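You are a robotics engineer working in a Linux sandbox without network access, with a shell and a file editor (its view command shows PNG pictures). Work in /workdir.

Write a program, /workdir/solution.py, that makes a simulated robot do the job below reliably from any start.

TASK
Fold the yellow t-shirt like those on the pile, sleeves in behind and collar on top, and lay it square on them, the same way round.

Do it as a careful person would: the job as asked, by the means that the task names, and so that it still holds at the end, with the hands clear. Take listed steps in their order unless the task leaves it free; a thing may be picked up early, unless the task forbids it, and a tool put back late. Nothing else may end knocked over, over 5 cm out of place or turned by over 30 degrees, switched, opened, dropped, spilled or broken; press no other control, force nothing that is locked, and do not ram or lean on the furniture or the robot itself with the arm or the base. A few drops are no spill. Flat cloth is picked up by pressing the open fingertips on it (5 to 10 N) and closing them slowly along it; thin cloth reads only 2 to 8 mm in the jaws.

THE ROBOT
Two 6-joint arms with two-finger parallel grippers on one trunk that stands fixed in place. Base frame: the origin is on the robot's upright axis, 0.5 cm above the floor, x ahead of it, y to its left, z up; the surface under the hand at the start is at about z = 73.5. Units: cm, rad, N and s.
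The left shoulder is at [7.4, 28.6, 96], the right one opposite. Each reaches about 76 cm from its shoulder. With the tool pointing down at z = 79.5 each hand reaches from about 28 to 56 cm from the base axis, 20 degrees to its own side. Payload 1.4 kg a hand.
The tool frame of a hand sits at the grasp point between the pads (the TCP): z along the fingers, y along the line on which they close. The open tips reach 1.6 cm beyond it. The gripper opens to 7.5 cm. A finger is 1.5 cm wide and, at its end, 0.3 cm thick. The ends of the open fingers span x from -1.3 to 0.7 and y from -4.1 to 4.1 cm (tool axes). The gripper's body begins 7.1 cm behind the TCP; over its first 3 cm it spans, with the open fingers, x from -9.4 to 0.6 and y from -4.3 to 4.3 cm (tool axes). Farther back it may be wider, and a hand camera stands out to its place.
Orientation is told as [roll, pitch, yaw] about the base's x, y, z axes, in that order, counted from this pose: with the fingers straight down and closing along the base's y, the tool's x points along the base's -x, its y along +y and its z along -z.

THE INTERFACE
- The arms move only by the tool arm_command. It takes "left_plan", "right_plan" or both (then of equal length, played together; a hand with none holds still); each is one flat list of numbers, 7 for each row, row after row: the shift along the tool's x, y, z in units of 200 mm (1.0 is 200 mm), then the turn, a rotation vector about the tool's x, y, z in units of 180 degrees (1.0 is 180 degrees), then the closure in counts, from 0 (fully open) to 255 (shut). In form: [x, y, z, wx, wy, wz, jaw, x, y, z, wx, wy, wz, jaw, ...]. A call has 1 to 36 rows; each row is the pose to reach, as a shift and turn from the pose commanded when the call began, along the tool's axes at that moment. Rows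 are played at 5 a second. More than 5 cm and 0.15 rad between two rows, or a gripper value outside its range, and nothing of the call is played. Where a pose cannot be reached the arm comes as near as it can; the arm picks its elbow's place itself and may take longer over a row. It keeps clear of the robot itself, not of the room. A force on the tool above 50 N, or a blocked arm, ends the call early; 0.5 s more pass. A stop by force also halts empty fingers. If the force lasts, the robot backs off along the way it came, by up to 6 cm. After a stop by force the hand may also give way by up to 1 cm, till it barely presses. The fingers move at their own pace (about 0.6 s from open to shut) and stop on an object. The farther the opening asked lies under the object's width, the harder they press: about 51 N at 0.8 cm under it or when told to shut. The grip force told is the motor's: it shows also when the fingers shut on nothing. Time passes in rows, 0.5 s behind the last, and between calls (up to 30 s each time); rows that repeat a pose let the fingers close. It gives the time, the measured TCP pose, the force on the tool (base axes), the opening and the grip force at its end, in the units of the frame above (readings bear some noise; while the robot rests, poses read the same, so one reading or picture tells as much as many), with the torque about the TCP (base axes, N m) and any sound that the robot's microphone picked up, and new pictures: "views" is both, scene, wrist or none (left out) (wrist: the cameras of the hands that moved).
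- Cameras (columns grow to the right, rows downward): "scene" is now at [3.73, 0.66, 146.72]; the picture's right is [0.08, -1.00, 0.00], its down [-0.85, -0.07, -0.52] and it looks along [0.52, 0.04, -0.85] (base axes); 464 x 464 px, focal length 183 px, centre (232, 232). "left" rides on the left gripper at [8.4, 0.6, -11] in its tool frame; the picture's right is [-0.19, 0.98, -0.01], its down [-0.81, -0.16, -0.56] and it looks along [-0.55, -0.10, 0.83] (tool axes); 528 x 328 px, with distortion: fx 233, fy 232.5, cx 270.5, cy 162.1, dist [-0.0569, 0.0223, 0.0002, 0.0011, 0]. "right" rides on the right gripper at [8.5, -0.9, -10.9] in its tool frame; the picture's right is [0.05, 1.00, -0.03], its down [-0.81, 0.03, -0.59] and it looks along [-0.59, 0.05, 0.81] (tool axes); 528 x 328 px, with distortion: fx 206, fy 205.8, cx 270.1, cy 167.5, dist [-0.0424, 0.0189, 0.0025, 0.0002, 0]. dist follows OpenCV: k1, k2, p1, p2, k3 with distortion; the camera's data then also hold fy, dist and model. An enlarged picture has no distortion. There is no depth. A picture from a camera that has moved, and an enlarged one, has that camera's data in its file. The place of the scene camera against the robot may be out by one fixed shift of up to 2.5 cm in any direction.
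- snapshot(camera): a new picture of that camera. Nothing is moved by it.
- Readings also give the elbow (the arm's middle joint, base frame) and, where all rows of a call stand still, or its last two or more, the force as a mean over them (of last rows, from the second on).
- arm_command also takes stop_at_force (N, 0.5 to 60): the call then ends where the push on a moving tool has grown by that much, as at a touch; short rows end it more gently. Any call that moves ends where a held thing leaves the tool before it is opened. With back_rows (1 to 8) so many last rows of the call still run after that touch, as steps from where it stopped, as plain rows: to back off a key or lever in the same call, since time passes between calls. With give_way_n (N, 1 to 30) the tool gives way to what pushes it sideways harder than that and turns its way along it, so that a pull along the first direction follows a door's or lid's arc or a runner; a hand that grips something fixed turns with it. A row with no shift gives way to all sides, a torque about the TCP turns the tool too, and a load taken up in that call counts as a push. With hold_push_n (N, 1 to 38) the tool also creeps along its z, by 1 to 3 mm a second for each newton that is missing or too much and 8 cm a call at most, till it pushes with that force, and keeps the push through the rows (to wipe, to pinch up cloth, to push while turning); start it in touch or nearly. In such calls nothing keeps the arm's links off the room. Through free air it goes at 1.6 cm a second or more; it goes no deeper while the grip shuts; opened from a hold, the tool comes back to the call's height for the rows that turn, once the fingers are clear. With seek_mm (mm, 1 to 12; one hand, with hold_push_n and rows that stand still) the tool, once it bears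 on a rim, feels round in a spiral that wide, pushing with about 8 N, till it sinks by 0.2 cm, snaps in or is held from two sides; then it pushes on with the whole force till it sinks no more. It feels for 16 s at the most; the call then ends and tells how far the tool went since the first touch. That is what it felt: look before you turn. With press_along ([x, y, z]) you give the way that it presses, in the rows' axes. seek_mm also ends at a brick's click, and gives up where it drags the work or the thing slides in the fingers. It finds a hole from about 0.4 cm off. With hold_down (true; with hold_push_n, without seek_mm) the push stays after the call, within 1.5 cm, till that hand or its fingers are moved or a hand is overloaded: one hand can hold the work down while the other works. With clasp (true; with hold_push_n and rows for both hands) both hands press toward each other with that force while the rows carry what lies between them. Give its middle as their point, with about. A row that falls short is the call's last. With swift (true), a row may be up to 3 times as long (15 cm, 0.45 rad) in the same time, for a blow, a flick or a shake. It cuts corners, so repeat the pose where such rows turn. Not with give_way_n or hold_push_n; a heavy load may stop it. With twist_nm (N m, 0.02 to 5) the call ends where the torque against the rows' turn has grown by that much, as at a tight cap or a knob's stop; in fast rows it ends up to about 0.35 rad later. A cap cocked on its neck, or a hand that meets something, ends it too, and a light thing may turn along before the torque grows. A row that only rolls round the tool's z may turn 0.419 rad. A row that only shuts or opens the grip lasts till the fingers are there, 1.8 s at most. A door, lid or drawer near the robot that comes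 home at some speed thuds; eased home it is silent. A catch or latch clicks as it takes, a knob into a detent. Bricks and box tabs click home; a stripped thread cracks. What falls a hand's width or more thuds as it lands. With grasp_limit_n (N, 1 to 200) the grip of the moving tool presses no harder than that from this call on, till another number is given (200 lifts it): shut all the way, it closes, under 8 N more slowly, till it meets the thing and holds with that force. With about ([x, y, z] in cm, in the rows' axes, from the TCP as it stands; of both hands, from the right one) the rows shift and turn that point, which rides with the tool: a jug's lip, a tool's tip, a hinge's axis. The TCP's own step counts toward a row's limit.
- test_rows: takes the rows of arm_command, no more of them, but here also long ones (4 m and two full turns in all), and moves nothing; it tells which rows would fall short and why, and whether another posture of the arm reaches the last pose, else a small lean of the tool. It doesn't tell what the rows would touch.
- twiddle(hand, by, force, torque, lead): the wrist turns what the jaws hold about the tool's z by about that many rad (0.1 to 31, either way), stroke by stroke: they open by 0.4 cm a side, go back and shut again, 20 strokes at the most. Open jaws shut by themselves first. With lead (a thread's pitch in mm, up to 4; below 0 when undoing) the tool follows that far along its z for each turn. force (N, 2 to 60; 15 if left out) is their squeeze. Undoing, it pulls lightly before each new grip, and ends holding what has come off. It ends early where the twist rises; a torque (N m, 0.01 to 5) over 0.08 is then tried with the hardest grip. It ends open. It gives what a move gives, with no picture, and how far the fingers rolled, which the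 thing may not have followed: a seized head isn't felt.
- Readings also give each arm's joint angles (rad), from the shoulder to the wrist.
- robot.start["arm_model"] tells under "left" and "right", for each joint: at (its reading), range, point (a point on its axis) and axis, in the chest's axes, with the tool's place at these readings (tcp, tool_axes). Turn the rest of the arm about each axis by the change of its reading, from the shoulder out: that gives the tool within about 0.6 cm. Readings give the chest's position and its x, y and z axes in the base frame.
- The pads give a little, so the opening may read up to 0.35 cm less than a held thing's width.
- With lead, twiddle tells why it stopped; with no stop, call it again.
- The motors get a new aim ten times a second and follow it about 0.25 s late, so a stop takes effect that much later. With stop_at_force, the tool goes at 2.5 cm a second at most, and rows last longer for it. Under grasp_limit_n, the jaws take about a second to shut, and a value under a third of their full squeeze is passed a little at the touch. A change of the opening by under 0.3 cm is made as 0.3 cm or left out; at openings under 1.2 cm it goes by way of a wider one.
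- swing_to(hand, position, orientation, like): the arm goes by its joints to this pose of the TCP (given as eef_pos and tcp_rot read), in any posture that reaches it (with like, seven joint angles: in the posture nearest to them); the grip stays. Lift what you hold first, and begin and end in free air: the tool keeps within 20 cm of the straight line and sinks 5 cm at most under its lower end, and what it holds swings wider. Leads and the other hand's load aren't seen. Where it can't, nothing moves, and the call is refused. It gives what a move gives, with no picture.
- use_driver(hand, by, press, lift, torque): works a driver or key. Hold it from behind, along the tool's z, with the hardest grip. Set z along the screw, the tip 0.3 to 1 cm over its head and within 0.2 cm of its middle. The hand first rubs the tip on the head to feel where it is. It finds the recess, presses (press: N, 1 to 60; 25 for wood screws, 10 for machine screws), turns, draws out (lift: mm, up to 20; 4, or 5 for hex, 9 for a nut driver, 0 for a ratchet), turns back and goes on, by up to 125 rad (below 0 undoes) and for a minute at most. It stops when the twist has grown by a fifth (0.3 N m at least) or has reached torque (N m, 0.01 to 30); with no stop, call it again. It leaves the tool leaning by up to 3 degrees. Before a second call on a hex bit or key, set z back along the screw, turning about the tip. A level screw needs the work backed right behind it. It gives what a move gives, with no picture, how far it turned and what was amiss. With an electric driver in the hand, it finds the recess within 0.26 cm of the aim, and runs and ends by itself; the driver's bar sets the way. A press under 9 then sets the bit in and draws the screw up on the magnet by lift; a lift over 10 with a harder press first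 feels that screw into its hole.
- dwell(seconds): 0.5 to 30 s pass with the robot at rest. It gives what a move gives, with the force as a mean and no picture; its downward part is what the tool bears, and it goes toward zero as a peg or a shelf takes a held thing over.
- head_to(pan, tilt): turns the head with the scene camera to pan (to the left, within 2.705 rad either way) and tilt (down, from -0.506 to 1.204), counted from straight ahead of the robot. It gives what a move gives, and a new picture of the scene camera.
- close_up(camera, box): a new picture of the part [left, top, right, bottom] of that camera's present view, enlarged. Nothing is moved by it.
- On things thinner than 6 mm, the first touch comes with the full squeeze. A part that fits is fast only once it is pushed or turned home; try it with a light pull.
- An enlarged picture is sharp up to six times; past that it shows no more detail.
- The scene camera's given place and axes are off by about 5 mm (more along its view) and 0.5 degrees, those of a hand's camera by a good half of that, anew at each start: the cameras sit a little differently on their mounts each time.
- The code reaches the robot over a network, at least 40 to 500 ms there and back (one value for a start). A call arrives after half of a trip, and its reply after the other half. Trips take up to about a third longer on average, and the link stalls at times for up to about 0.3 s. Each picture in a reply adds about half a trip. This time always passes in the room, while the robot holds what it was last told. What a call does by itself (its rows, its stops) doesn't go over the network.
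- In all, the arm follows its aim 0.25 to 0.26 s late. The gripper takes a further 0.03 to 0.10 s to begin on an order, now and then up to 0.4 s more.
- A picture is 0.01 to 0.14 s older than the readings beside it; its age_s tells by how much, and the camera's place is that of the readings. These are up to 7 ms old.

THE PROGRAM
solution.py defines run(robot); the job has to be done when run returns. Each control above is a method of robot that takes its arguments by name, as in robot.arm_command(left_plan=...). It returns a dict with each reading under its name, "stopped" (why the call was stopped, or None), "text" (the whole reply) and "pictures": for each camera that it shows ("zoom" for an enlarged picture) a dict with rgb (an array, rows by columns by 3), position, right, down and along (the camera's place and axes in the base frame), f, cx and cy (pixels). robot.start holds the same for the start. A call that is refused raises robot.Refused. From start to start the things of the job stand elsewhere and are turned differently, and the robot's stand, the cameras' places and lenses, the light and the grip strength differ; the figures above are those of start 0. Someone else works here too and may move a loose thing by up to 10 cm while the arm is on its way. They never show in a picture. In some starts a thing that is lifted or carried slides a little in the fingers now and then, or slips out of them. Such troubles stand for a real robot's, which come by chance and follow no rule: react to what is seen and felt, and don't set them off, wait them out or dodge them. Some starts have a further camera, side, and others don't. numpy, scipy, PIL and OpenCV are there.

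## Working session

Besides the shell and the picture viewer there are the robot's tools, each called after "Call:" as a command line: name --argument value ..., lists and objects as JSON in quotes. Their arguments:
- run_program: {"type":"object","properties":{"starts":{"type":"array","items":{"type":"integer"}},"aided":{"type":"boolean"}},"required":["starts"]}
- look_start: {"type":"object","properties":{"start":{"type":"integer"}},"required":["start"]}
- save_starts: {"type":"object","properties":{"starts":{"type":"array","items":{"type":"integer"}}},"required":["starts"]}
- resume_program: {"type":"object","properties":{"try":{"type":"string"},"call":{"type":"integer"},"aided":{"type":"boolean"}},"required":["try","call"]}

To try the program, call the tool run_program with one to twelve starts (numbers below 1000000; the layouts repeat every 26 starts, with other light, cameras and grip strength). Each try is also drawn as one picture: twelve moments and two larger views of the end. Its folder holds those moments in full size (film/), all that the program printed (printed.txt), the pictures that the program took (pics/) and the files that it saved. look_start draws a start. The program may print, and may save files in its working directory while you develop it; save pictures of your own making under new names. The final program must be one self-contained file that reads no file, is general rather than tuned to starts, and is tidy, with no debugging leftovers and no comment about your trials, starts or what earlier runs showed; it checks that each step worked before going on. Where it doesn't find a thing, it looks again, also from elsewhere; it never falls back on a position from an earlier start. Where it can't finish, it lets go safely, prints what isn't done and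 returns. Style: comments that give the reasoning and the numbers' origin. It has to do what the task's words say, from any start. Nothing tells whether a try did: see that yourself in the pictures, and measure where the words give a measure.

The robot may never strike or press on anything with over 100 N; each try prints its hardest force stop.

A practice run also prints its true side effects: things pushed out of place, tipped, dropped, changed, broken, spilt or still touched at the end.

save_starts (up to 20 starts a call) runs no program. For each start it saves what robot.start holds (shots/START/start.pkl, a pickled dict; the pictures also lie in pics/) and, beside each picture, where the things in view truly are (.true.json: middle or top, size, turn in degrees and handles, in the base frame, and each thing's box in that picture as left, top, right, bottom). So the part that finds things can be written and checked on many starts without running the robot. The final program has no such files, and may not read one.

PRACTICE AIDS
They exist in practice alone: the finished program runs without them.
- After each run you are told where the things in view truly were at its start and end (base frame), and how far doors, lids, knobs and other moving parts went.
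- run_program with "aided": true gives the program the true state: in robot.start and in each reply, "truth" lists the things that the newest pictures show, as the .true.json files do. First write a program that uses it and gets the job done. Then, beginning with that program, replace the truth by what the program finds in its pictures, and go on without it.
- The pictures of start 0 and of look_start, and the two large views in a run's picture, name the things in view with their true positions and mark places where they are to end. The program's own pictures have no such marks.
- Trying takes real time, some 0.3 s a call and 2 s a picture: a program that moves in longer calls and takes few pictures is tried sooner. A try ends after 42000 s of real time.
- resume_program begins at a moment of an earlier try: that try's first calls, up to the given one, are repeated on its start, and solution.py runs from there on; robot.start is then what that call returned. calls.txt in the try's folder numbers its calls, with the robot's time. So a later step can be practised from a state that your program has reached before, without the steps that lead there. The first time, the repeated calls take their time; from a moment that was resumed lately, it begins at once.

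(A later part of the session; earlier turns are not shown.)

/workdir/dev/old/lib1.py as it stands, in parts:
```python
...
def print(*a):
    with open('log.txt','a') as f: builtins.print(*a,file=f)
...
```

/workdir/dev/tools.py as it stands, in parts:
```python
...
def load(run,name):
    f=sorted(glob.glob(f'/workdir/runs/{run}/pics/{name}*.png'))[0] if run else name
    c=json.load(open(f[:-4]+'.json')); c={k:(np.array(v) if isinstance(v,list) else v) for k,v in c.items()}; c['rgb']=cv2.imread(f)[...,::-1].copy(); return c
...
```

```bash
cd /workdir/dev && sed -n 1,400p s3.py
```

```text
# ---------------------------------------------------------------- handling cloth

class Handler(Hands):
    """Looks at cloth, slides it, pinches it and folds it.  A spot is a point with the tool's axes for it."""

    table = 73.5  # as stated; calibration finds the true height

    def above(self, x, y, height):
        return np.array([x, y, self.table + height])

    def aside(self, hand):
        self.go({hand: (self.above(32, 34 * SIDE[hand], 24), tool(-.6 * SIDE[hand], .2), OPEN)})

    def survey(self, middle, height):
        """The plan of the shirt near a point, from the sides and from the front."""
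        for _ in range(3):
            x, y = np.clip(middle[:2], (36, -10), (54, 10))  # where both arms have room
            views = []
            for back, out, yaw, tilt in ((0, 20, -1.57, 0), (min(12, x - 28), 13, -.3, .1)):
                self.go({hand: (self.above(x - back, y + out * side, 22.5), tool(yaw * side, tilt), OPEN)
                         for hand, side in SIDE.items()})
                views += [self.look(hand) for hand in HANDS]
            plan = Plan(views, self.above(*middle[:2], height), 36)
            if plan.area > 150 and np.linalg.norm(plan.inside.mean(0) - plan.middle) < 9:
                return plan
            middle = plan.inside.mean(0) if plan.area > 50 else np.array([44, 0]) - .5 * (middle[:2] - np.array([44, 0]))
        raise Failed('the shirt is not to be seen')

    def circle(self, middle, height, garment):
        """The plan of a folded garment, from three sides with the right hand."""
        middle, arm, views = self.above(*middle[:2], height), self.arm['right'], []
        for yaw in arm.bearing(middle) + np.array([1.6, 0, -1.6]) * np.copysign(1, arm.twist(*arm.wish[:2])):
            self.go({'right': (Frame(middle, yaw).at(-4, 0, 19), tool(yaw, -.05), OPEN)})
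            views.append(self.look('right'))
        return Plan(views, middle, 22, garment)

    def check_unmoved(self, plan, hands, radius=10):
        for hand in hands:
            view = self.look(hand); log('  change', plan.change(view, self.where(hand)[0], radius))  #dbg
            if plan.change(self.look(hand), self.where(hand)[0], radius) > 15:
                raise Again(f'the {plan.garment} has moved')

    def set_down(self, plan, spots, opening):
        """Press the open fingertips on each hand's spot; returns the spots at the height felt."""
        self.go({hand: (point + UP * 7, turn, opening) for hand, (point, turn) in spots.items()})
        self.move({hand: [(point + UP * 3, turn, opening)] for hand, (point, turn) in spots.items()}, 1.8)
        self.check_unmoved(plan, spots)
        # Friction leaves the joints some millimetres short of their aim, as the readings show.
        spots = {hand: (point + (point - self.where(hand)[0]) * [.6, .6, 0], turn) for hand, (point, turn) in spots.items()}
        self.move({hand: [(*spot, opening), (*spot, opening, 6)] for hand, spot in spots.items()}, 1)
        return {hand: (np.r_[point[:2], self.where(hand)[0][2]], turn) for hand, (point, turn) in spots.items()}

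    def pinch(self, plan, spots, outward, opening, least=.12, thickness=0.):
        """Gather cloth until the jaws read at least `least`.

        One finger holds the cloth down on the spot while the other comes in from `outward`, so the garment is not
        dragged; with no such direction both close on the spot.
        """
        # The outer finger is set lower, to reach the table while the other stands on the cloth.
        spots = {hand: (point, rot(np.cross(UP, outward) * thickness / opening) @ turn) for hand, (point, turn) in spots.items()}
        for attempt in range(3):
            down = self.set_down(plan, {hand: (point + outward * opening / 2, turn) for hand, (point, turn) in spots.items()}, opening)
            gaps = (*np.arange(opening, 1.2, -.6), 0)
            self.move({hand: [(point + outward * (gap - opening) / 2, turn, gap, 8 + attempt) for gap in gaps]
                       for hand, (point, turn) in down.items()})
            spots = {hand: (point - outward * .4, turn) for hand, (point, turn) in spots.items()
                     if self.gap(hand) < (least if attempt < 2 else HELD)}
            if not spots:
                return
            log('RETRY', {h: int(100 * self.gap(h)) for h in spots})  #dbg
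            self.move({hand: [(down[hand][0] + UP * z, down[hand][1], opening) for z in (.3, 4)] for hand in spots}, 1)
            opening = min(opening + .9, OPEN)
        raise Again('the fingers do not catch the cloth')

    def haul(self, ways, pace=2.):
        """Move with cloth in the jaws."""
        self.move(ways, pace)
        if min(map(self.gap, ways)) < HELD:
            raise Again('the cloth slipped out of the fingers')

    def let_go(self):
        """Bring down what the hands hold, open them and lift them clear."""
        holding = {hand: arm.wish[:2] for hand, arm in self.arm.items() if HELD < self.gap(hand) < 1.5}
        self.move({hand: [(np.minimum(tip, self.above(*tip[:2], 7)), turn, 0)] for hand, (tip, turn) in holding.items()}, 2)
        low = {hand: arm.wish[:2] for hand, arm in self.arm.items() if arm.wish[0][2] < self.table + 12}
        self.move({hand: [(tip + UP * z, turn, max(self.gap(hand), 4)) for z in (1, 10)] for hand, (tip, turn) in low.items()}, 2)

    def slide(self, plan, start, goal, holds, force):
        """Slide what lies in one frame to another under the open fingertips.

        holds: hand -> (its place in the frame, the tool's yaw half way, its tilt at first and at last).
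        """
        swing = wrap(goal.yaw - start.yaw)
        parts = np.linspace(0, 1, 17)
        ways = {hand: [(start.toward(goal, part).at(*place), tool(yaw + swing * (part - .5), np.interp(part, (0, 1), tilts)))
                       for part in parts] for hand, (place, yaw, *tilts) in holds.items()}
        down = self.set_down(plan, {hand: way[0] for hand, way in ways.items()}, OPEN)
        self.move({hand: [(np.r_[point[:2], down[hand][0][2]], turn, OPEN, force) for point, turn in way]
                   for hand, way in ways.items()}, 2.5)
        self.move({hand: [(way[-1][0] + [0, out * SIDE[hand], z], way[-1][1], OPEN) for out, z in ((0, 3), (3, 9))]
                   for hand, way in ways.items()})

    def pat(self, spots, openings, force, lift=4):
        """Press on each hand's spots in turn, opening the fingers there; this cloth keeps a crease that is pressed in."""
        first, last = openings
        self.go({hand: (row[0][0] + UP * 7, row[0][1], first) for hand, row in spots.items()})
        pats = ((lift, first, 0), (0, first, 0), (0, first, force / 3), (0, first, force), *((0, gap, force) for gap in np.arange(last, first - .1, -1.2)[::-1]), (lift, last, 0))
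        self.move({hand: [(point + UP * z, turn, gap, press) for point, turn in row for z, gap, press in pats]
                   + [(row[-1][0] + UP * 8, row[-1][1], last)] for hand, row in spots.items()}, 1.7)

    def fold_over(self, spots, ends, heights, dip=0.):
        """Carry the pinched edge over in an arc, let it go, and stroke what the jaws had gathered flat."""
        arcs, strokes = {}, {}
        for hand, (point, turn) in spots.items():
            span = ends[hand] - point
            ahead = span * [1, 1, 0] / np.linalg.norm(span[:2])
            arcs[hand] = [(point + span * (1 - np.cos(a)) / 2 + UP * heights[hand] * np.sin(a),
                           rot(np.cross(ahead, UP) * .1 * a) @ turn, 0) for a in np.linspace(0, np.pi, 11)[1:]]
            strokes[hand] = [(ends[hand] + ahead * far + UP * z, arcs[hand][-1][1], 2.5) for far, z in ((.5, .3 - dip), (5, .5 - dip), (5, 8))]
        self.haul(arcs)
        for hand in spots: keep(self, 'over_' + hand, self.look(hand).rgb)  #dbg
        self.move(strokes, 2)


# ---------------------------------------------------------------- the job

class Job(Handler):
    """The steps of the job.  Each begins with the latest plan of the shirt and ends with a new one."""

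    def work(self):
        for step in (self.calibrate, self.find_pile, self.turn_sideways, self.turn_over, self.fold_second_side,
                     self.crease_sides, self.fold_in_half, self.lay_on_pile, self.smooth, self.check_result):
            for attempt in range(4):
                try:
                    step()
                    break
                except Again as trouble:
                    log('AGAIN', step.__name__, trouble)  #dbg
                    if attempt == 3:
                        raise Failed(f'{step.__name__.replace("_", " ")}: {trouble}')
                    self.let_go()
                    if step != self.calibrate:
                        self.plan = self.survey(self.plan.inside.mean(0), self.plan.middle[2] - self.table)

    def calibrate(self):
        """Find the flat shirt, the table's height and the arms' errors."""
        # x, y to the hand's own side, height, yaw, tilt, roll: all round the shirt, so that every joint turns.
        tour = [(33, 20, 20, -.8, .2, 0), (42, 17, 20, -1.57, 0, 0), (54, 12, 17, -2, .1, 0),
                (48, -5, 14, -1.4, 0, 0), (44, -14, 15, .8, 0, 0), (32, -8, 13, .5, .2, 0),
                (31, 2, 22, 0, .3, 0), (44, 4, 18, 0, 0, 0), (34, 14, 14, 0, .1, -.4)]
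        views = []
        for hand, other in (HANDS, HANDS[::-1]):
            self.aside(other)
            side = SIDE[hand]
            for x, y, height, yaw, tilt, roll in tour:
                self.move({hand: [(self.above(x, y * side, height), tool(yaw * side, tilt, roll * side), OPEN)]})
                views.append(self.look(hand))
        views = [view for view in views if len(view.outline()) > 30]
        if len(views) < 12:
            raise Again('the shirt is not to be seen')
        errors, shirt, self.cut, misses = adjust(views, self.table)
        log('SHIRT', shirt.origin, np.degrees(shirt.yaw), self.cut.length, self.cut.side, misses, [np.degrees(e[:6]) for e in errors])  #dbg
        if np.percentile(misses, 80) > 1.5:  # pixels; a shirt that lay still fits within half of one
            raise Again('the pictures of the shirt do not agree')
        self.table = shirt.origin[2] - .3
        for hand, error in zip(HANDS, errors):
            self.arm[hand].correct(error)
        self.plan = Plan(views, shirt.at(self.cut.length / 2), 36)

    def find_pile(self, near=None):
        """Find the pile's place, size and way round, to the right of the shirt."""
        self.aside('left')
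        for shift in (0, 0, 7, -4):
            if near is None:
                views = []
                for x, y, yaw in ((36 + shift, -28, -1.3), (30 + shift, -42, -.5)):
                    self.go({'right': (self.above(x, y, 26), tool(yaw, .2), OPEN)})
                    views.append(self.look('right'))
                plan = Plan(views, self.above(40, -40, PILE_RIM), 35, 'pile', .4)
                if plan.area < 60:
                    continue
                near = plan.inside.mean(0)
            plan, near = self.circle(near, PILE_RIM, 'pile'), None
            if plan.area < 150:
                continue
            block = min((Block(plan, yaw) for yaw in (0, .8)), key=lambda block: np.ptp(block.points[:, :2], axis=0).prod())
            scores, near = collar_scores(plan, block), block.frame.origin
            draw(self, 'pile', plan); log('PILE', near, np.degrees(block.frame.yaw), block.length, block.width, scores * 1000)  #dbg
            if np.linalg.norm(near - plan.middle) < 4 and scores.max() > 1.5 * np.sort(scores)[-2]:
                self.pile_plan, self.pile = plan, Block(plan, wrap(block.frame.yaw + scores.argmax() * np.pi / 2))
                self.fold = self.pile.width / 2 + .4  # the side folds' distance from the middle; a plan trims round rims
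                return
        raise Failed('the pile and its collar are not to be made out')

    def turn_sideways(self):
        """Slide the shirt round, collar to the left: only then can both hands take the same side of it."""
        goal = Frame(self.above(46, 2, .3), np.radians(80))
        for _ in range(3):
            self.shirt = self.cut.place(self.plan.edge(), np.arange(0, 2 * np.pi, np.pi / 4))
            middle = Frame(self.shirt.at(self.cut.length / 2), self.shirt.yaw)
            if middle.near(goal, 5, .35):
                return
            self.slide(self.plan, middle, goal, {'left': ((10, 10), -.3, .3, .1), 'right': ((-12, -6), .4, 0, .2)}, 5)
            self.plan = self.survey(goal.origin, .4)
        raise Failed('the shirt does not slide round')

    def turn_over(self):
        """Lift the shirt by the near side's fold line, so that this side drops behind, and lay it face down."""
        self.turn_sideways()
        shirt, line = self.shirt, self.fold + 2  # the ridge in the jaws later falls inward by its height
        stations = {'left': self.cut.length - 4.8, 'right': 2.5}
        spots = {hand: (shirt.at(u, line), inward(hand, shirt.yaw - np.pi / 2, .2)) for hand, u in stations.items()}
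        draw(self, 'turned', self.plan, [s[0] for s in spots.values()]); mark(self, 'turned')  #dbg
        self.pinch(self.plan, spots, 0 * UP, 5, least=.28)  # front and back together; the front alone reads 0.2
        lay = Frame(self.above(60, -17, 0), np.pi / 2)

        def way(*points, gap=0):
            return {hand: [(lay.at(u, back, z), rot(lay.u * -lean) @ inward(hand, 0, .2), gap) for back, z, lean in points]
                    for hand, u in stations.items()}

        # It touches down close to the robot and is drawn out a little farther than it hangs, which lays it taut.
        hang = line + self.cut.half[:, 1].max() - 3.3
        self.haul({hand: [(point + UP * 3, turn, 0)] for hand, (point, turn) in spots.items()})
        self.haul(way((22, 15, .2), (24, 26, .45), (28, hang + 4, .6), (37, hang + 4, .6)), 3)
        self.robot.dwell(seconds=1)  # for the swing to die down
        self.haul(way((34, hang, .6), (29, .89 * hang, .55), (21, .72 * hang, .5), (13, 15, .4), (6, 7, .35),
                      (2.5, 3, .35), (0, 1.3, .35)), 2.2)
        self.move(way((0, 1.7, .4), (-1, 4, .4), (-1, 10, .4), gap=3.3), 2.2)
        self.plan = self.survey(lay.at(self.cut.length / 2, 16), .4)
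        self.shirt = Frame(lay.at(0, line, .3), lay.yaw)

    def fold_second_side(self):
        """Fold the near side over onto the back, by its cuff and its hem corner."""
        edge = self.plan.edge()
        across = self.shirt.local(edge)[:, 1]
        shirt = self.cut.place(edge[across > np.percentile(across, 10) + 3], [self.shirt.yaw], self.shirt)  # without the fold
        local = shirt.local(self.plan.inside)
        out = local @ [.3, 1, 0]
        cuff = local[out > out.max() - 1.5].mean(0)
        grips = {'left': (cuff[0] - .5, cuff[1] - 2.5), 'right': (2.5, reach(local, 1, 1, 2.5) - 2.8)}
        spots = {hand: (shirt.at(*grip), inward(hand, shirt.yaw - np.pi / 2, .2)) for hand, grip in grips.items()}
        draw(self, 'laid', self.plan, [s[0] for s in spots.values()] + [shirt.at(*c) for c in self.cut.corners]); mark(self, 'laid')  #dbg
        self.pinch(self.plan, spots, shirt.v, 4.2)
        # The new fold runs beside the first.  The grips go to their mirror images in it, short by what the round
        # fold takes up and the stroke adds; the cuff also a little up, which leaves the shoulder its corner.
        places = np.linspace(3, self.cut.length - 8, 9)
        line = np.poly1d(np.polyfit(places, [reach(local, 1, -1, u) + self.pile.width + .08 * (u - 17) for u in places], 1))
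        extra = {'left': (1, 3, 1.6), 'right': (0, 1.8, 1.6)}
        ends = {hand: shirt.at(*np.add((u, 2 * line(u) - v, shirt.local(self.where(hand)[0])[2]), extra[hand]))
                for hand, (u, v) in grips.items()}
        self.fold_over(spots, ends, {hand: .55 * max(v - line(u), 3) for hand, (u, v) in grips.items()})
        self.plan = self.survey(shirt.at(self.cut.length / 2), .5)
        draw(self, 'strip', self.plan); mark(self, 'strip')  #dbg
        local = shirt.local(self.plan.inside); log('EDGES', np.array([reach(local, 1, s, u) for s in (-1, 1) for u in (3, 18, 34)]))  #dbg
        strip = Block(self.plan, shirt.yaw)
        if np.ptp(strip.points[:, 1]) > 2 * self.fold + 4.5:
            raise Again('the side does not stay folded')
        self.shirt = strip.frame

    def crease_sides(self):
        """Press both side folds flat, so that they stay shut when the shirt is lifted."""
        strip = Block(self.plan, self.plan.long_way(self.shirt.yaw))
        spots = {hand: [] for hand in HANDS}
        for edge in (1, -1):
            for far in (8.6, 12.4)[::edge]:
                for hand, side in SIDE.items():
                    point = strip.frame.at(far * side, reach(strip.points, 1, edge, far * side) - edge * 1.4)
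                    spots[hand].append((point, tool(strip.frame.yaw - np.pi / 2, .15 - .15 * edge)))
        self.pat(spots, (OPEN, OPEN), 8)
        self.plan = self.survey(strip.frame.origin, .5)
        draw(self, 'creased', self.plan); mark(self, 'creased'); log('WIDTH', strip.width, Block(self.plan, strip.frame.yaw).width)  #dbg

    def turn_lengthwise(self):
        """Slide the strip round, hem toward the robot, so that the hands can take a corner each."""
        goal = Frame(self.above(45.8, 0, .5), -.05)
        for _ in range(3):
            self.shirt = Block(self.plan, self.plan.long_way(self.shirt.yaw)).frame
            if self.shirt.near(goal, 2.5, .2):
                return
            # The cloth trails the fingers a little.  The hands end in line, so each keeps to its side and leans out.
            self.slide(self.plan, self.shirt, Frame(goal.at(-.8), goal.yaw - .05),
                       {'left': ((10, 4.5, .5), -.3, .2, .45), 'right': ((-11.5, -4, .3), -.05, .3, -.4)}, 4)
            self.shirt = goal
            self.plan = self.survey(goal.origin, .5)
        raise Failed('the folded strip does not slide round')

    def fold_in_half(self):
        """Fold the hem up onto the back of the collar, which shuts the sleeves in."""
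        self.turn_lengthwise()
        strip = Block(self.plan, self.shirt.yaw)
        frame, spots, ends = strip.frame, {}, {}
        neck = reach(strip.points, 0, 1, 0)
        hem, shoulders = ([reach(strip.points, 1, side, u) for side in SIDE.values()] for u in (3 - strip.length / 2, neck - 5))
        for (hand, side), edge in zip(SIDE.items(), hem):
            v = edge - side * 2
            spots[hand] = frame.at(reach(strip.points, 0, -1, v) + 2.8, v), inward(hand, frame.yaw, .45)
            # Short of the neck by what the jaws hold and the stroke adds; spread, to keep the hem taut.
            ends[hand] = frame.at(neck - 3.4, v + side * .7 + np.mean(shoulders) - np.mean(hem), 3)
        draw(self, 'strip2', self.plan, [s[0] for s in spots.values()]); mark(self, 'strip2')  #dbg
        self.pinch(self.plan, spots, -frame.u, 4.5, thickness=.4)
        self.fold_over(spots, ends, dict.fromkeys(HANDS, 8), 1.5)
        self.plan = self.survey(frame.at(8), 1)
        peek(self, 'bundlez', frame.at(10), 16); draw(self, 'bundle', self.plan); mark(self, 'bundle')  #dbg
        bundle = Block(self.plan, frame.yaw)
        if bundle.length > .8 * strip.length:
            raise Again('the hem did not come over')
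        if True:
            self.aside('left')
            self.pat({'right': [(bundle.frame.at(1.8 - bundle.length / 2, v), tool(bundle.frame.yaw)) for v in (3.2, 0, -3.2)]}, (OPEN, OPEN), 6)
            self.plan = self.survey(bundle.frame.origin, 1)

    def lay_on_pile(self):
        """Take the bundle by the middle of its fold, turn it round as it hangs and lay it down from the collar on.

        Only the right hand reaches the pile, and a bundle that is dragged onto it would ruck the top shirt.
        """
        self.find_pile(self.pile.frame.origin)
        bundle, arm = Block(self.plan, self.shirt.yaw), self.arm['right']
        log('BUNDLE', bundle.length, bundle.width, np.degrees(bundle.frame.yaw))  #dbg
        grip = reach(bundle.points, 0, -1, 0) + [5.9, 5][VAR % 2]  # deep enough to catch the sleeves, which else swing out
        hang = bundle.points[:, 0].max() - grip
        # Of the two ways to hold the tool, the one that keeps the wrist nearer its middle at both ends.
        quarter = min((np.pi / 2, -np.pi / 2), key=lambda quarter: max(abs(frame.yaw + sign * quarter - arm.bearing(frame.at(grip)))
                                                                       for frame, sign in ((bundle.frame, 1), (self.pile.frame, -1))))
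        here = Frame(bundle.frame.at(grip, .3 * quarter), bundle.frame.yaw)
        there = Frame(self.pile.frame.at(grip - .6, -.3 * quarter), self.pile.frame.yaw)
        self.pinch(self.plan, {'right': (here.origin, tool(here.yaw + quarter))}, -here.u, [7.5, 7.2][VAR % 2], least=.25, thickness=.6)
        log('GRIP', here.local(self.where('right')[0]), int(100 * self.gap('right')), quarter, there.yaw)  #dbg
        held = rot([0, .1, 0]) @ here.axes.T @ self.where('right')[1]
        swing = there.yaw - here.yaw - 2 * quarter
        across = [(here.at(3, 0, hang + 5) * (1 - part) + there.at(hang + 3, 0, hang + 3) * part,
                   rot(UP * swing * part) @ here.axes @ held, 0) for part in np.linspace(0, 1, 7)]

        def lay(frame, turn):
            def pose(back, z, gap=0):
                return frame.at(back, 0, z), rot(frame.v * np.interp(back, (2, hang), (-.6, 0))) @ turn, gap

            # The collar lands just beyond its place and the hand goes round it in a quarter circle.
            arc = [(hang + 3, hang + 1)] + [(hang * (1 - np.sin(a)), 2 + (hang - 3) * np.cos(a)) for a in np.linspace(0, 1.3, 7)]
            self.haul({'right': [pose(*point) for point in arc]}, 1.5)
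            back, z = arc[-1]
            self.move({'right': [pose(*point) for point in ((back - .5, z, 3), (-3, z + .5, 4), (-4.5, z + 2, 4), (-4.5, 11, 4))]}, 2)

        self.haul({'right': [(here.at(back, 0, z), here.axes @ held, 0) for back, z in ((0, 3), (3, .6 * hang))] + across[:1]})
        self.haul({'right': across[1:]}, 2.5)
        self.robot.dwell(seconds=.5)
        try:
            self.check_unmoved(self.pile_plan, ['right'], 30)
        except Again:
            self.haul({'right': across[::-1]}, 2.5)
            lay(Frame(here.at(-hang), here.yaw), across[0][1])
            raise
        lay(there, across[-1][1])

    def smooth(self):
        """Press out what the jaws and the hanging left in the top of the shirt."""
        plan = self.circle(self.pile.frame.origin, PILE_RIM + 1.5, 'shirt')
        draw(self, 'unpatted', plan); mark(self, 'unpatted')  #dbg
        frame = Block(plan, self.pile.frame.yaw).frame
        turn = min((tool(frame.yaw), tool(frame.yaw + np.pi)), key=lambda turn: abs(self.arm['right'].twist(frame.origin, turn)))
        self.pat({'right': [(frame.at(u, v, -.5), turn) for u, v in ((4, 0), (-1, 0), (-6, 0), (-6.5, 2.7), (-2, 2.7), (-2, -2.7), (-6.5, -2.7))]}, (5, OPEN), 3, 7)

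    def check_result(self):
        """Measure the shirt on the pile against the task's limits."""
        plan = self.circle(self.pile.frame.origin, PILE_RIM + 1.5, 'shirt')
        if plan.area < 150:
            raise Failed('the shirt is not on the pile')
        bundle = Block(plan, self.pile.frame.yaw)
        g = self.pile.frame; draw(self, 'placed', plan, [g.at(a * self.pile.length / 2, b * self.pile.width / 2) for a in (-1, 0, 1) for b in (-1, 0, 1)]); mark(self, 'placed')  #dbg
        log('PLACED', bundle.length, bundle.width, g.local(bundle.frame.origin)[:2], np.degrees(bundle.frame.yaw - g.yaw))  #dbg
        excess = np.abs([bundle.length - self.pile.length, bundle.width - self.pile.width])
        edges = np.abs(self.pile.frame.local(bundle.frame.origin)[:2]) + excess / 2
        if max(*excess, *edges) > 2.5:
            raise Failed(f'the shirt lies on the pile, but is out by {excess.max():.1f} cm in size and {edges.max():.1f} cm at an edge')
```

```bash
cd /workdir/dev && cat dbg.py x2.py sum.sh fin.py z.py ed.py
```

```text
# ======== development only
import pickle, time, traceback, builtins, os
np.set_printoptions(precision=1, suppress=True, linewidth=200)
def log(*a):
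    with open('log.txt','a') as f: builtins.print(*a,file=f)
class Spy:
    def __init__(s,robot): s.r=robot; s.start=robot.start; s.Refused=robot.Refused; s.n=0; s.rec=[]; s.t0=time.time(); s.cam=robot.start.get('pictures',{}).get('scene')
    def __getattr__(s,name):
        def f(**kw):
            r=getattr(s.r,name)(**kw); s.n+=1
            tag='/'.join([x.name for x in traceback.extract_stack() if x.name not in('f','move','play')][-2:])
            s.rec.append({**{k:v for k,v in r.items() if k!='pictures'},'n':s.n,'tag':tag,'call':name,'kw':{k:v for k,v in kw.items() if 'plan' not in k}})
            if name=='arm_command':
                o=f'{s.n} {tag} [{time.time()-s.t0:.0f}s t={r["time"]}] {r["stopped"] or ""}'
                for h in HANDS:
                    if h+'_plan' in kw:
                        a=JOB.arm[h]; p,R=a.fingertips(a.angles(r)); o+=f" |{h[0]} {p-UP*getattr(JOB,'table',0)} lean{np.degrees(np.arccos(-R[2,2])):.0f} lev{np.degrees(R[2,1]):.0f} F{np.array(r[h+'_ft_force'])} o{r[h+'_opening']}"
                log(o,[l for l in r['text'].split('\n') if not l.startswith(('left_','right_','time','chest','head')) and 'times;' not in l and 'allow a turn' not in l] or '')
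            return r
        return f
def peek(job,name,P=(45,0),half=30):
    s=job.robot
    if 'head pan, tilt' not in job.reading: return
    if s.cam is None: s.cam=s.snapshot(camera='scene')['pictures']['scene']
    c=s.cam; d=np.array([*P[:2],job.table])-c['position']; z=d@c['along']; u,v=c['f']*(d@c['right'])/z+c['cx'],c['f']*(d@c['down'])/z+c['cy']; r=half*c['f']/z
    r=s.close_up(camera='scene',box=[int(max(0,u-r)),int(max(0,v-r)),int(min(464,u+r)),int(min(464,v+r))])
    keep(job,name,r['pictures']['zoom']['rgb'])
def keep(job,name,im): cv2.imwrite(f'd{job.robot.n:03d}_{name}.jpg',np.uint8(np.clip(im,0,255))[...,::-1])
def side(job,name,P):
    job.go({'left':(job.above(max(P[0],36),-2,7),tool(-1.57,.6),OPEN)}); v=job.look('left'); c,A=v.camera(); q=(np.array([*P[:2],job.table+4])-c)@A; (x,y),_=v.pixels(q); r=15*v.lens[0,0]/q[2]
    keep(job,name,job.robot.close_up(camera='left',box=[int(x-r),int(max(0,y-r*.55)),int(x+r),int(y+r*.55)])['pictures']['zoom']['rgb']); job.aside('left')
def mark(job,name):
    t=[r['truth'] for r in job.robot.rec if r.get('truth')]
    if t: pickle.dump(t[-1],open(f'truth_{name}.pkl','wb'))
    pickle.dump({'n':job.robot.n,'aim':{h:job.arm[h].aim for h in HANDS},'error':{h:job.arm[h].error for h in HANDS},'table':job.table,'half':job.cut.half},open(f'mark_{name}.pkl','wb')); log('MARK',name,job.robot.n)
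def draw(job,name,plan,pts=()):
    num=0; den=1e-9
    for v in plan.views:
        w=(v.sample(v.clear,plan.points)>.99)/np.linalg.norm(plan.points-v.camera()[0],axis=2)**8*40.**8; num=num+v.sample(v.rgb,plan.points)*w[...,None]; den=den+w
    im=np.uint8(num/den[...,None]).copy()
    cv2.drawContours(im,cv2.findContours(np.uint8(plan.patch),cv2.RETR_EXTERNAL,cv2.CHAIN_APPROX_NONE)[0],-1,(255,255,255),1)
    for p in pts: cv2.drawMarker(im,tuple(int(round(x)) for x in ((plan.points[0,0]-p)/plan.CELL)[1::-1]),(255,0,0),0,7,1)
    keep(job,name,im)
def run(robot):
    global JOB,VAR
    spy=Spy(robot)
    VAR=STARTS.get(tuple(robot.start['left_eef_pos'][:2]),int(robot.start['left_eef_pos'][0]*100)%12) if 'arm_model' in robot.start else -1
    try:
        JOB=Job(spy); JOB.work(); JOB.aside('right')
    except Exception as e:
        log(traceback.format_exc()); print('EXC',repr(e))
    pickle.dump(spy.rec,open('log.pkl','wb')); pickle.dump({k:v for k,v in robot.start.items() if k!='pictures'},open('start.pkl','wb'))
STARTS= {(26.86, 4.27): 0, (32.57, 7.96): 1, (35.49, 16.42): 2, (30.75, 13.39): 3, (31.64, 28.26): 4, (30.54, 13.29): 5, (30.35, 13.64): 6, (24.93, 10.76): 7, (26.92, 4.16): 8, (31.41, 10.91): 9, (34.96, 18.08): 10, (35.11, 18.19): 11, (32.19, 8.54): 12, (36.13, 15.66): 13, (26.75, 4.66): 14, (35.78, 16.88): 15, (31.4, 11.17): 16, (32.13, 9.55): 17, (35.4, 17.77): 18, (32.23, 8.47): 19, (36.18, 15.88): 20, (30.84, 12.51): 21, (32.55, 7.9): 22, (29.97, 14.63): 23, (28.6, 17.53): 24, (29.91, 14.93): 25}

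def watch(job):
    v=job.look('left'); c,A=v.camera(); q=(job.pile.frame.at(1,0,7)-c)@A; (x,y),_=v.pixels(q); r=15*v.lens[0,0]/q[2]
    keep(job,'watch',job.robot.close_up(camera='left',box=[int(max(0,x-r)),int(max(0,y-r)),int(min(528,x+r)),int(min(328,y+r))])['pictures']['zoom']['rgb'][::-1,::-1])

_cr=Job.check_result
def check_result(self):
    try: _cr(self)
    except Failed as e: print(e)
    self.go({'right': (self.above(30, -60, 28), tool(-.5, .2), OPEN)})
    peek(self,'placedz',self.pile.frame.origin*1.05,19)
Job.check_result=check_result
for d in $(ls -d ../runs/$1_start* | sort -V); do echo -n "${d##*start}: "; grep -hE '^[A-Z]{3,} ' $d/log.txt | grep -vE "^(MARK|SHIRT${2:+|$2})" | sed -E 's/([0-9]\.[0-9])[0-9]+/\1/g; s/  +/ /g' | tr '\n' ';'; grep -c 'out of reach,' $d/log.txt; done
# fin.py RUN[,RUN] [name] [MOD]: final shirts in the pile's frame (collar up), with measures
from replay import *
import sys
name=sys.argv[2] if len(sys.argv)>2 else 'placed'; mod=int(sys.argv[3]) if len(sys.argv)>3 else 1
ims=[]
for run in sys.argv[1].split(','):
  for d in sorted(glob.glob(f'/workdir/runs/{run}_start*'),key=lambda d:(int(d.split('start')[-1])%mod,int(d.split('start')[-1]))):
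    s=d.split('start')[-1]
    try:
        r=Run(d.split('/')[-1]); line=[l for l in open(d+'/log.txt') if l.startswith('PILE')][-1]; c=np.array(line.split('[')[1].split(']')[0].split(),float)
        plan=Plan(r.before('pile',3,-1),c,22,'pile')
        b=min((Block(plan,a) for a in(0,.8)),key=lambda b:np.ptp(b.points[:,:2],axis=0).prod()); P=Block(plan,wrap(b.frame.yaw+collar_scores(plan,b).argmax()*np.pi/2)); F=P.frame
        views=r.before(name,3,-1); plan=Plan(views,F.at(0,0,1.5),22); B=Block(plan,F.yaw)
    except Exception as e: print(s,repr(e)); ims.append(np.zeros((216,216,3),np.uint8)); continue
    out=(np.abs(B.points[:,:2]).max(0)-[B.length/2,B.width/2]); L=F.local(plan.inside)[:,:2]
    over=np.r_[-L.min(0),L.max(0)]-np.tile([P.length/2,P.width/2],2)
    print(s.rjust(3),'size %+.1f %+.1f'%(B.length-P.length,B.width-P.width),'off %+.1f %+.1f'%tuple(F.local(B.frame.origin)[:2]),'yaw %+3.0f'%np.degrees(wrap(B.frame.yaw-F.yaw)),'stick %.1f %.1f'%tuple(out),'fill %.2f'%(plan.area/np.ptp(B.points[:,:2],axis=0).prod()),'over %+.1f %+.1f %+.1f %+.1f'%tuple(over))
    t=np.arange(13.5,-13.5,-.125); G=F.at(0,0,1.8)+np.dstack([*np.meshgrid(t,t,indexing='ij'),np.zeros((len(t),)*2)])@F.axes.T
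    num=0; den=1e-9
    for v in views:
        w=(v.sample(v.clear,G)>.99)/np.linalg.norm(G-v.camera()[0],axis=2)**24*35.**24; num=num+v.sample(v.rgb,G)*w[...,None]; den=den+w
    im=num/den[...,None]; im=np.uint8(np.clip(im*200/np.percentile(im[...,1],90),0,255)).copy()
    q=lambda u,v:(int(round((13.5-v)*8)),int(round((13.5-u)*8)))
    cv2.rectangle(im,q(P.length/2+.4,P.width/2+.4),q(-P.length/2-.4,-P.width/2-.4),(255,255,255),1); cv2.putText(im,s,(3,14),0,.5,(255,0,0),1); ims.append(im)
show(ims,6)
from replay import *
import sys
# z.py RUN COLS SIZE ORDERMOD name...
ims=[]; run,cols,S,mod=sys.argv[1],int(sys.argv[2]),int(sys.argv[3]),int(sys.argv[4])
ds=sorted(glob.glob(f'/workdir/runs/{run}_start*'),key=lambda d:(int(d.split('start')[-1])%mod,int(d.split('start')[-1])))
for name in sys.argv[5:]:
  for d in ds:
    f=glob.glob(d+f'/d*_{name}.jpg'); im=np.zeros((S,S,3),np.uint8)
    if f:
        im=cv2.imread(f[0])[...,::-1]; h=im.shape[0]; im=im[int(.06*h):int(.86*h),int(.1*h):int(.9*h)]; im=cv2.resize(im,(S,S),interpolation=cv2.INTER_AREA)
    cv2.putText(im,d.split('start')[-1],(3,14),0,.5,(255,0,0),1); ims.append(im)
show(ims,cols)
def sub(f,a,b,n=1):
    s=open(f).read(); assert s.count(a)>=1,(f,a); assert n!=1 or s.count(a)==1,('many',a); open(f,'w').write(s.replace(a,b))
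def between(f,a,b,new):
    s=open(f).read(); i=s.index(a); j=s.index(b,i) if b else len(s); open(f,'w').write(s[:i]+new+s[j:])
```

```bash
cd /workdir/dev && cat replay.py && ./sum.sh 028 'PILE|PLACED' | cut -c1-260 && python fin.py 028 placed 1
```

```text
import glob,json,pickle,os
for f in ('s1.py','s2.py'): exec(open('/workdir/dev/'+f).read())
from tools import show
np.set_printoptions(precision=2,suppress=True,linewidth=200)
class Run:
    def __init__(s,name):
        s.d=f'/workdir/runs/{name}/'; s.start=pickle.load(open(s.d+'start.pkl','rb')); s.rec=pickle.load(open(s.d+'log.pkl','rb'))
        s.arm={h:Arm(s.start,h) for h in HANDS}
        m=pickle.load(open(sorted(glob.glob(s.d+'mark_*.pkl'))[0],'rb')); s.table=m['table']; s.cut=Cut(m['half'])
        for h in HANDS: s.arm[h].error=m['error'][h]
        s.shots=[]; reading=dict(s.start)
        files={h:sorted(glob.glob(s.d+f'pics/*_{h}.png'))[1:] for h in HANDS}
        for r in s.rec:
            if r['call']=='arm_command': reading={**reading,**r}
            if r['call']=='snapshot' and r['kw']['camera'] in HANDS: s.shots.append((r['n'],r['tag'],r['kw']['camera'],files[r['kw']['camera']].pop(0),reading))
    def view(s,shot):
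        n,tag,h,f,reading=shot; c=json.load(open(f[:-4]+'.json')); c['rgb']=cv2.imread(f)[...,::-1].copy(); return View(c,reading,s.arm[h])
    def before(s,name,k,i=0):
        n=int(os.path.basename(sorted(glob.glob(s.d+f'd[0-9][0-9][0-9]_{name}.jpg'))[i])[1:4])
        return [s.view(x) for x in [x for x in s.shots if x[0]<=n][-k:]]
def picture(plan):
    return np.uint8(np.dstack([plan.share(lambda v:v.rgb[...,i]) for i in range(3)])).copy()
def dot(im,plan,p,col=(255,0,0)): cv2.drawMarker(im,tuple(int(round(x)) for x in ((plan.points[0,0]-p)/plan.CELL)[1::-1]),col,0,7,1)
0: EDGES [-6.4 -7.5 -7.7 8.2 8.6 7.4];WIDTH 15.6 15.8;BUNDLE 18.6 15.8 2.4;GRIP [-1.2 -0.2 0.5] 90 1.5 0.0;0
1: EDGES [-7.1 -7.3 -6.8 8.8 9.5 9.4];WIDTH 16.6 17.3;BUNDLE 19.2 17.7 0.2;GRIP [-2. -0.1 -0.7] 82 1.5 -0.4;0
2: EDGES [-8.6 -7.5 -6.2 7.6 8.9 9.3];WIDTH 16.3 16.6;BUNDLE 18.3 17.0 -0.6;GRIP [-1.6 -0.3 -0.9] 86 1.5 -0.5;0
3: EDGES [-6.6 -6.7 -6.5 8.7 10.1 10.3];WIDTH 16.6 17.0;BUNDLE 18.9 16.8 -2.5;GRIP [-1.4 -0.2 -0.1] 66 1.5 1.3;0
5: EDGES [-8.1 -6.9 -5.9 7.3 9. 9.9];WIDTH 15.9 16.3;BUNDLE 18.3 16.4 -1.9;GRIP [-1.7 -0.2 0.4] 83 1.5 0.0;0
6: EDGES [-7.2 -7.2 -7.2 8.3 9.5 10.6];WIDTH 16.9 17.0;RETRY {'left': 0};AGAIN fold_in_half a move ended early: stopped in row 3 (left hand): the held thing left the tool; the commanded pose is now the measured one;BUNDLE 18.5 17.6 1.4;GRIP [-1.1 0.2 -0.2] 87 
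8: EDGES [-7.5 -7.2 -6.8 6.7 8.1 10.1];WIDTH 15.6 16.8;BUNDLE 19.1 17.0 0.2;GRIP [-1.5 -0.1 -0.4] 84 1.5 -0.7;0
9: EDGES [-7.7 -7.4 -6.9 8.3 9.3 9.9];WIDTH 16.7 17.3;BUNDLE 18.5 17.9 -2.4;GRIP [-1.6 -0.2 -0.5] 85 1.5 0.1;0
11: EDGES [-7.6 -6.7 -5.8 7.7 9.4 11. ];WIDTH 16.3 16.9;BUNDLE 19.3 17.1 0.8;GRIP [-1.6 -0.1 -0.3] 81 1.5 -0.4;0
12: EDGES [-7.6 -7.2 -7.1 8. 9.5 9.9];WIDTH 16.6 16.5;RETRY {'left': 0};RETRY {'left': 0};BUNDLE 17.5 17.3 -6.0;GRIP [-1.3 -0.1 0.2] 86 1.5 1.1;9
14: EDGES [-7.6 -7.1 -6.1 7.9 9.7 10.3];WIDTH 16.6 16.7;BUNDLE 18.8 16.8 2.0;GRIP [-1.4 -0.1 -0.4] 90 1.5 0.4;0
15: EDGES [-7.3 -7.2 -7. 8.6 9.4 9.7];WIDTH 16.5 17.0;BUNDLE 18.8 17.4 2.3;GRIP [-1.3 0.7 -0.2] 84 1.5 -0.0;0
  0 size +1.4 -0.5 off -0.9 +0.7 yaw  -4 stick 1.0 0.3 fill 0.91 over +2.0 -0.5 +1.0 +0.9
  1 size +1.0 +1.3 off -1.2 +0.3 yaw  +5 stick 0.7 0.5 fill 0.89 over +1.8 +0.5 +0.1 +2.1
  2 size +0.9 +0.8 off -1.0 -1.3 yaw  +1 stick 1.3 0.2 fill 0.88 over +1.5 +1.7 +0.8 -0.8
  3 size +0.8 +0.1 off -0.7 +0.5 yaw  +3 stick 0.8 0.2 fill 0.89 over +1.2 -0.3 +0.7 +0.7
  5 size +2.1 -0.1 off +0.1 -0.6 yaw  +2 stick 1.1 0.3 fill 0.86 over +1.1 +0.9 +2.4 -0.6
  6 size +1.4 +0.2 off -0.3 -0.5 yaw  +4 stick 0.8 0.2 fill 0.89 over +1.1 +1.2 +1.5 -0.3
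  8 size +1.6 +0.7 off -0.8 +1.8 yaw  -4 stick 0.8 0.7 fill 0.87 over +2.0 -0.5 +1.0 +2.2
  9 size +1.1 +0.5 off +0.4 -0.3 yaw  +6 stick 0.9 0.8 fill 0.85 over +0.1 +0.8 +2.3 +0.7
 11 size +0.8 +1.1 off -1.4 -1.7 yaw  -5 stick 0.6 0.4 fill 0.91 over +2.2 +2.9 -0.1 -0.6
 12 size +1.6 +0.6 off -0.2 +0.5 yaw  +4 stick 1.0 0.6 fill 0.84 over +1.4 +0.6 +1.4 +0.9
 14 size +1.2 -0.4 off -0.8 -1.3 yaw  +2 stick 0.7 0.4 fill 0.89 over +1.5 +1.6 +0.4 -1.6
 15 size +1.4 +0.2 off -0.0 +0.2 yaw  +3 stick 1.2 0.6 fill 0.86 over +0.8 +0.4 +1.7 +1.1
```

```bash
cd /workdir/dev && cat tr.py; grep -nE 'lay_on_pile|lay/|GRIP|MARK|pinch' ../runs/028_start11/log.txt | tail -22 | cut -c1-220; python - <<'E'
import pickle
t=pickle.load(open('/workdir/runs/028_start11/truth_bundle.pkl','rb')); print(t)
E
```

```text
from replay import *
import sys
np.set_printoptions(precision=1,formatter={'float':lambda x:f'{x:.1f}'})
def get(d,name):
    t=pickle.load(open(d+f'/truth_{name}.pkl','rb')); t=t if isinstance(t,list) else t['things']
    return {x['name'].replace('folded ','').split()[0]:x for x in t}
def ext(x,F):
    c=F.local(np.array(x['corners']))[:,:2]; return np.r_[c[:,0].min(),c[:,0].max(),c[:,1].min(),c[:,1].max()]
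for name in sys.argv[2:]:
  print(name); rows=[]
  for d in sorted(glob.glob(f'/workdir/runs/{sys.argv[1]}_start*'),key=lambda d:int(d.split('start')[-1])):
    try: T=get(d,name); y=T['yellow']
    except Exception: continue
    r=Run(d.split('/')[-1]); P=np.array(y['own_corners']+[y['neck'],y['centre']])
    if name in('placed','patted','unpatted'):
        n=len(glob.glob(d+'/d*_pile.jpg')); plan=Plan(r.before('pile',3,n-1),np.r_[T['teal']['centre'][:2],r.table+3],22,'pile')
        b=min((Block(plan,a) for a in(0,.8)),key=lambda b:np.ptp(b.points[:,:2],axis=0).prod()); F=Block(plan,wrap(b.frame.yaw+collar_scores(plan,b).argmax()*np.pi/2)).frame
        F=Frame([*T['teal']['centre'][:2],T['teal']['centre'][2]+1],F.yaw)
    else:
        plan=Plan(r.before(name,4,-1),np.r_[y['centre'][:2],r.table+1],36); F=Block(plan,{'bundle':0,'flat':0,'creased':np.pi/2,'strip':np.pi/2,'strip2':0,'laid':np.pi/2}[name]).frame; F=Frame(F.at(0,0,-1),F.yaw)
    L=F.local(P); row=np.r_[L[:4,:2].ravel(),L[4],L[5],y['top_z']-F.origin[2],ext(y,F)-ext(T['teal'],F) if 'p' in name and 'strip' not in name else []]; rows.append(row)
    print(d.split('start')[-1].rjust(3),'hem',row[:4],'slv',row[4:8],'neck',row[8:11],'c',row[11:14],'top',row[14:])
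  for f in (np.median,np.std): row=f(rows,axis=0); print(f.__name__[:3],'hem',row[:4],'slv',row[4:8],'neck',row[8:11],'c',row[11:14],'top',row[14:])
44:72 turn_over/pinch [204s t=101.7]  |l [39.8 18.   0.8] lean11 lev0 F[-1.1 -0.3  9. ] o0.33 |r [ 31.2 -12.6   0.8] lean11 lev0 F[0.9 0.6 5.2] o0.41 
51:MARK laid 83
53:85 pinch/set_down [395s t=127.4]  |l [33.1 12.8  3.7] lean11 lev1 F[0.2 0.6 0.4] o4.18 |r [ 40.  -13.5   3.9] lean12 lev-1 F[-0.8 -0.5  1.5] o4.14 
56:90 pinch/set_down [404s t=130.5]  |l [32.8 12.9  0.8] lean11 lev1 F[-0.6  1.9  9.4] o4.18 |r [ 39.5 -14.    0.6] lean11 lev-0 F[-0.7  0.1 10. ] o4.14 
57:91 fold_second_side/pinch [430s t=133.0]  |l [34.1 12.9  0.9] lean11 lev-0 F[-1.7  0.7  7.9] o0.22 |r [ 40.6 -14.1   0.6] lean11 lev1 F[-1.4  0.3  7.3] o0.3 
62:MARK strip 101
69:MARK creased 110
80:MARK strip2 125
82:127 pinch/set_down [753s t=194.8]  |l [28.9  6.5  3.9] lean26 lev6 F[ 0.8 -0.1 -0.2] o4.51 |r [27.7 -5.   4. ] lean26 lev-5 F[0.5 0.  2. ] o4.51 
85:132 pinch/set_down [765s t=197.9]  |l [28.5  6.8  1.2] lean26 lev6 F[ 1.4  2.2 16.6] o4.51 |r [27.7 -5.   1.2] lean26 lev-6 F[ 0.  -3.  16.6] o4.51 
86:133 fold_in_half/pinch [804s t=200.6]  |l [29.2  6.8  1.2] lean26 lev3 F[-2.7  0.7 12. ] o0.41 |r [28.6 -5.2  1.2] lean26 lev-4 F[-3.3 -0.7  7.6] o0.41 
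91:MARK bundle 144
104:162 pinch/set_down [1027s t=254.4]  |r [47.9  0.7  5. ] lean5 lev-5 F[1.  0.2 0.6] o7.22 
106:165 pinch/set_down [1038s t=256.8]  |r [47.4  0.6  0.7] lean4 lev-4 F[-2.6 -2.   4.9] o7.22 
107:166 lay_on_pile/pinch [1107s t=260.0]  |r [49.7  0.5  0.7] lean6 lev-6 F[-1.6  0.4 11.5] o0.81 
108:GRIP [-1.6 -0.1 -0.3] 81 1.5707963267948966 -0.43788834858837483
109:167 lay_on_pile/haul [1207s t=263.2]  |r [53.7  0.6 19.4] lean22 lev-18 F[4.  2.7 0.5] o0.78 
110:168 lay_on_pile/haul [1368s t=270.2]  |r [ 45.4 -50.   20.9] lean2 lev1 F[ 1.1 -0.4  0.5] o0.63 
112:172 lay/haul [1569s t=276.9]  |r [ 29.4 -42.5   8.3] lean20 lev17 F[-1.1  0.6  0.3] o0.59 
113:173 lay_on_pile/lay [1604s t=279.1]  |r [ 25.2 -40.9  14.2] lean18 lev13 F[ 2.  -0.2 -0.1] o4.0 
117:MARK unpatted 179
126:MARK placed 190
[{'name': 'yellow t-shirt', 'centre': [54.3, 1.1, 75.2], 'corners': [[46.8, -7.7, 74.6], [66.2, -5.7, 75.2], [64.4, 8.1, 76.0], [46.1, 9.2, 75.5]], 'top_z': 77.2, 'own_corners': [[65.9, -2.5, 75.7], [64.4, 2.4, 74.3], [54.3, 1.3, 75.1], [56.1, 5.5, 74.6]], 'lies_open': 0.28, 'neck': [62.8, 0.4, 74.2]}, {'name': 'folded teal t-shirt', 'centre': [34.4, -43.3, 76.9], 'corners': [[37.7, -54.2, 77.6], [44.4, -39.0, 77.6], [27.9, -33.3, 76.9], [22.7, -45.2, 76.7]], 'top_z': 78.0}, {'name': 'folded pink t-shirt', 'centre': [34.0, -42.5, 75.0], 'corners': [[36.8, -53.5, 75.8], [44.2, -38.7, 75.7], [28.1, -32.3, 75.0], [22.3, -43.9, 74.7]], 'top_z': 76.0}, {'name': 'detergent jug', 'centre': [50.8, 54.3, 86.0], 'size': [16.3, 9.5, 24.0], 'yaw': -97.0, 'tilt': 0, 'foot_top_z': [74.0, 98.0]}, {'name': 'soap flakes packet', 'centre': [82.8, 25.1, 85.0], 'size': [17.0, 7.5, 22.0], 'yaw': -102.0, 'tilt': 0, 'foot_top_z': [74.0, 96.0]}]
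```

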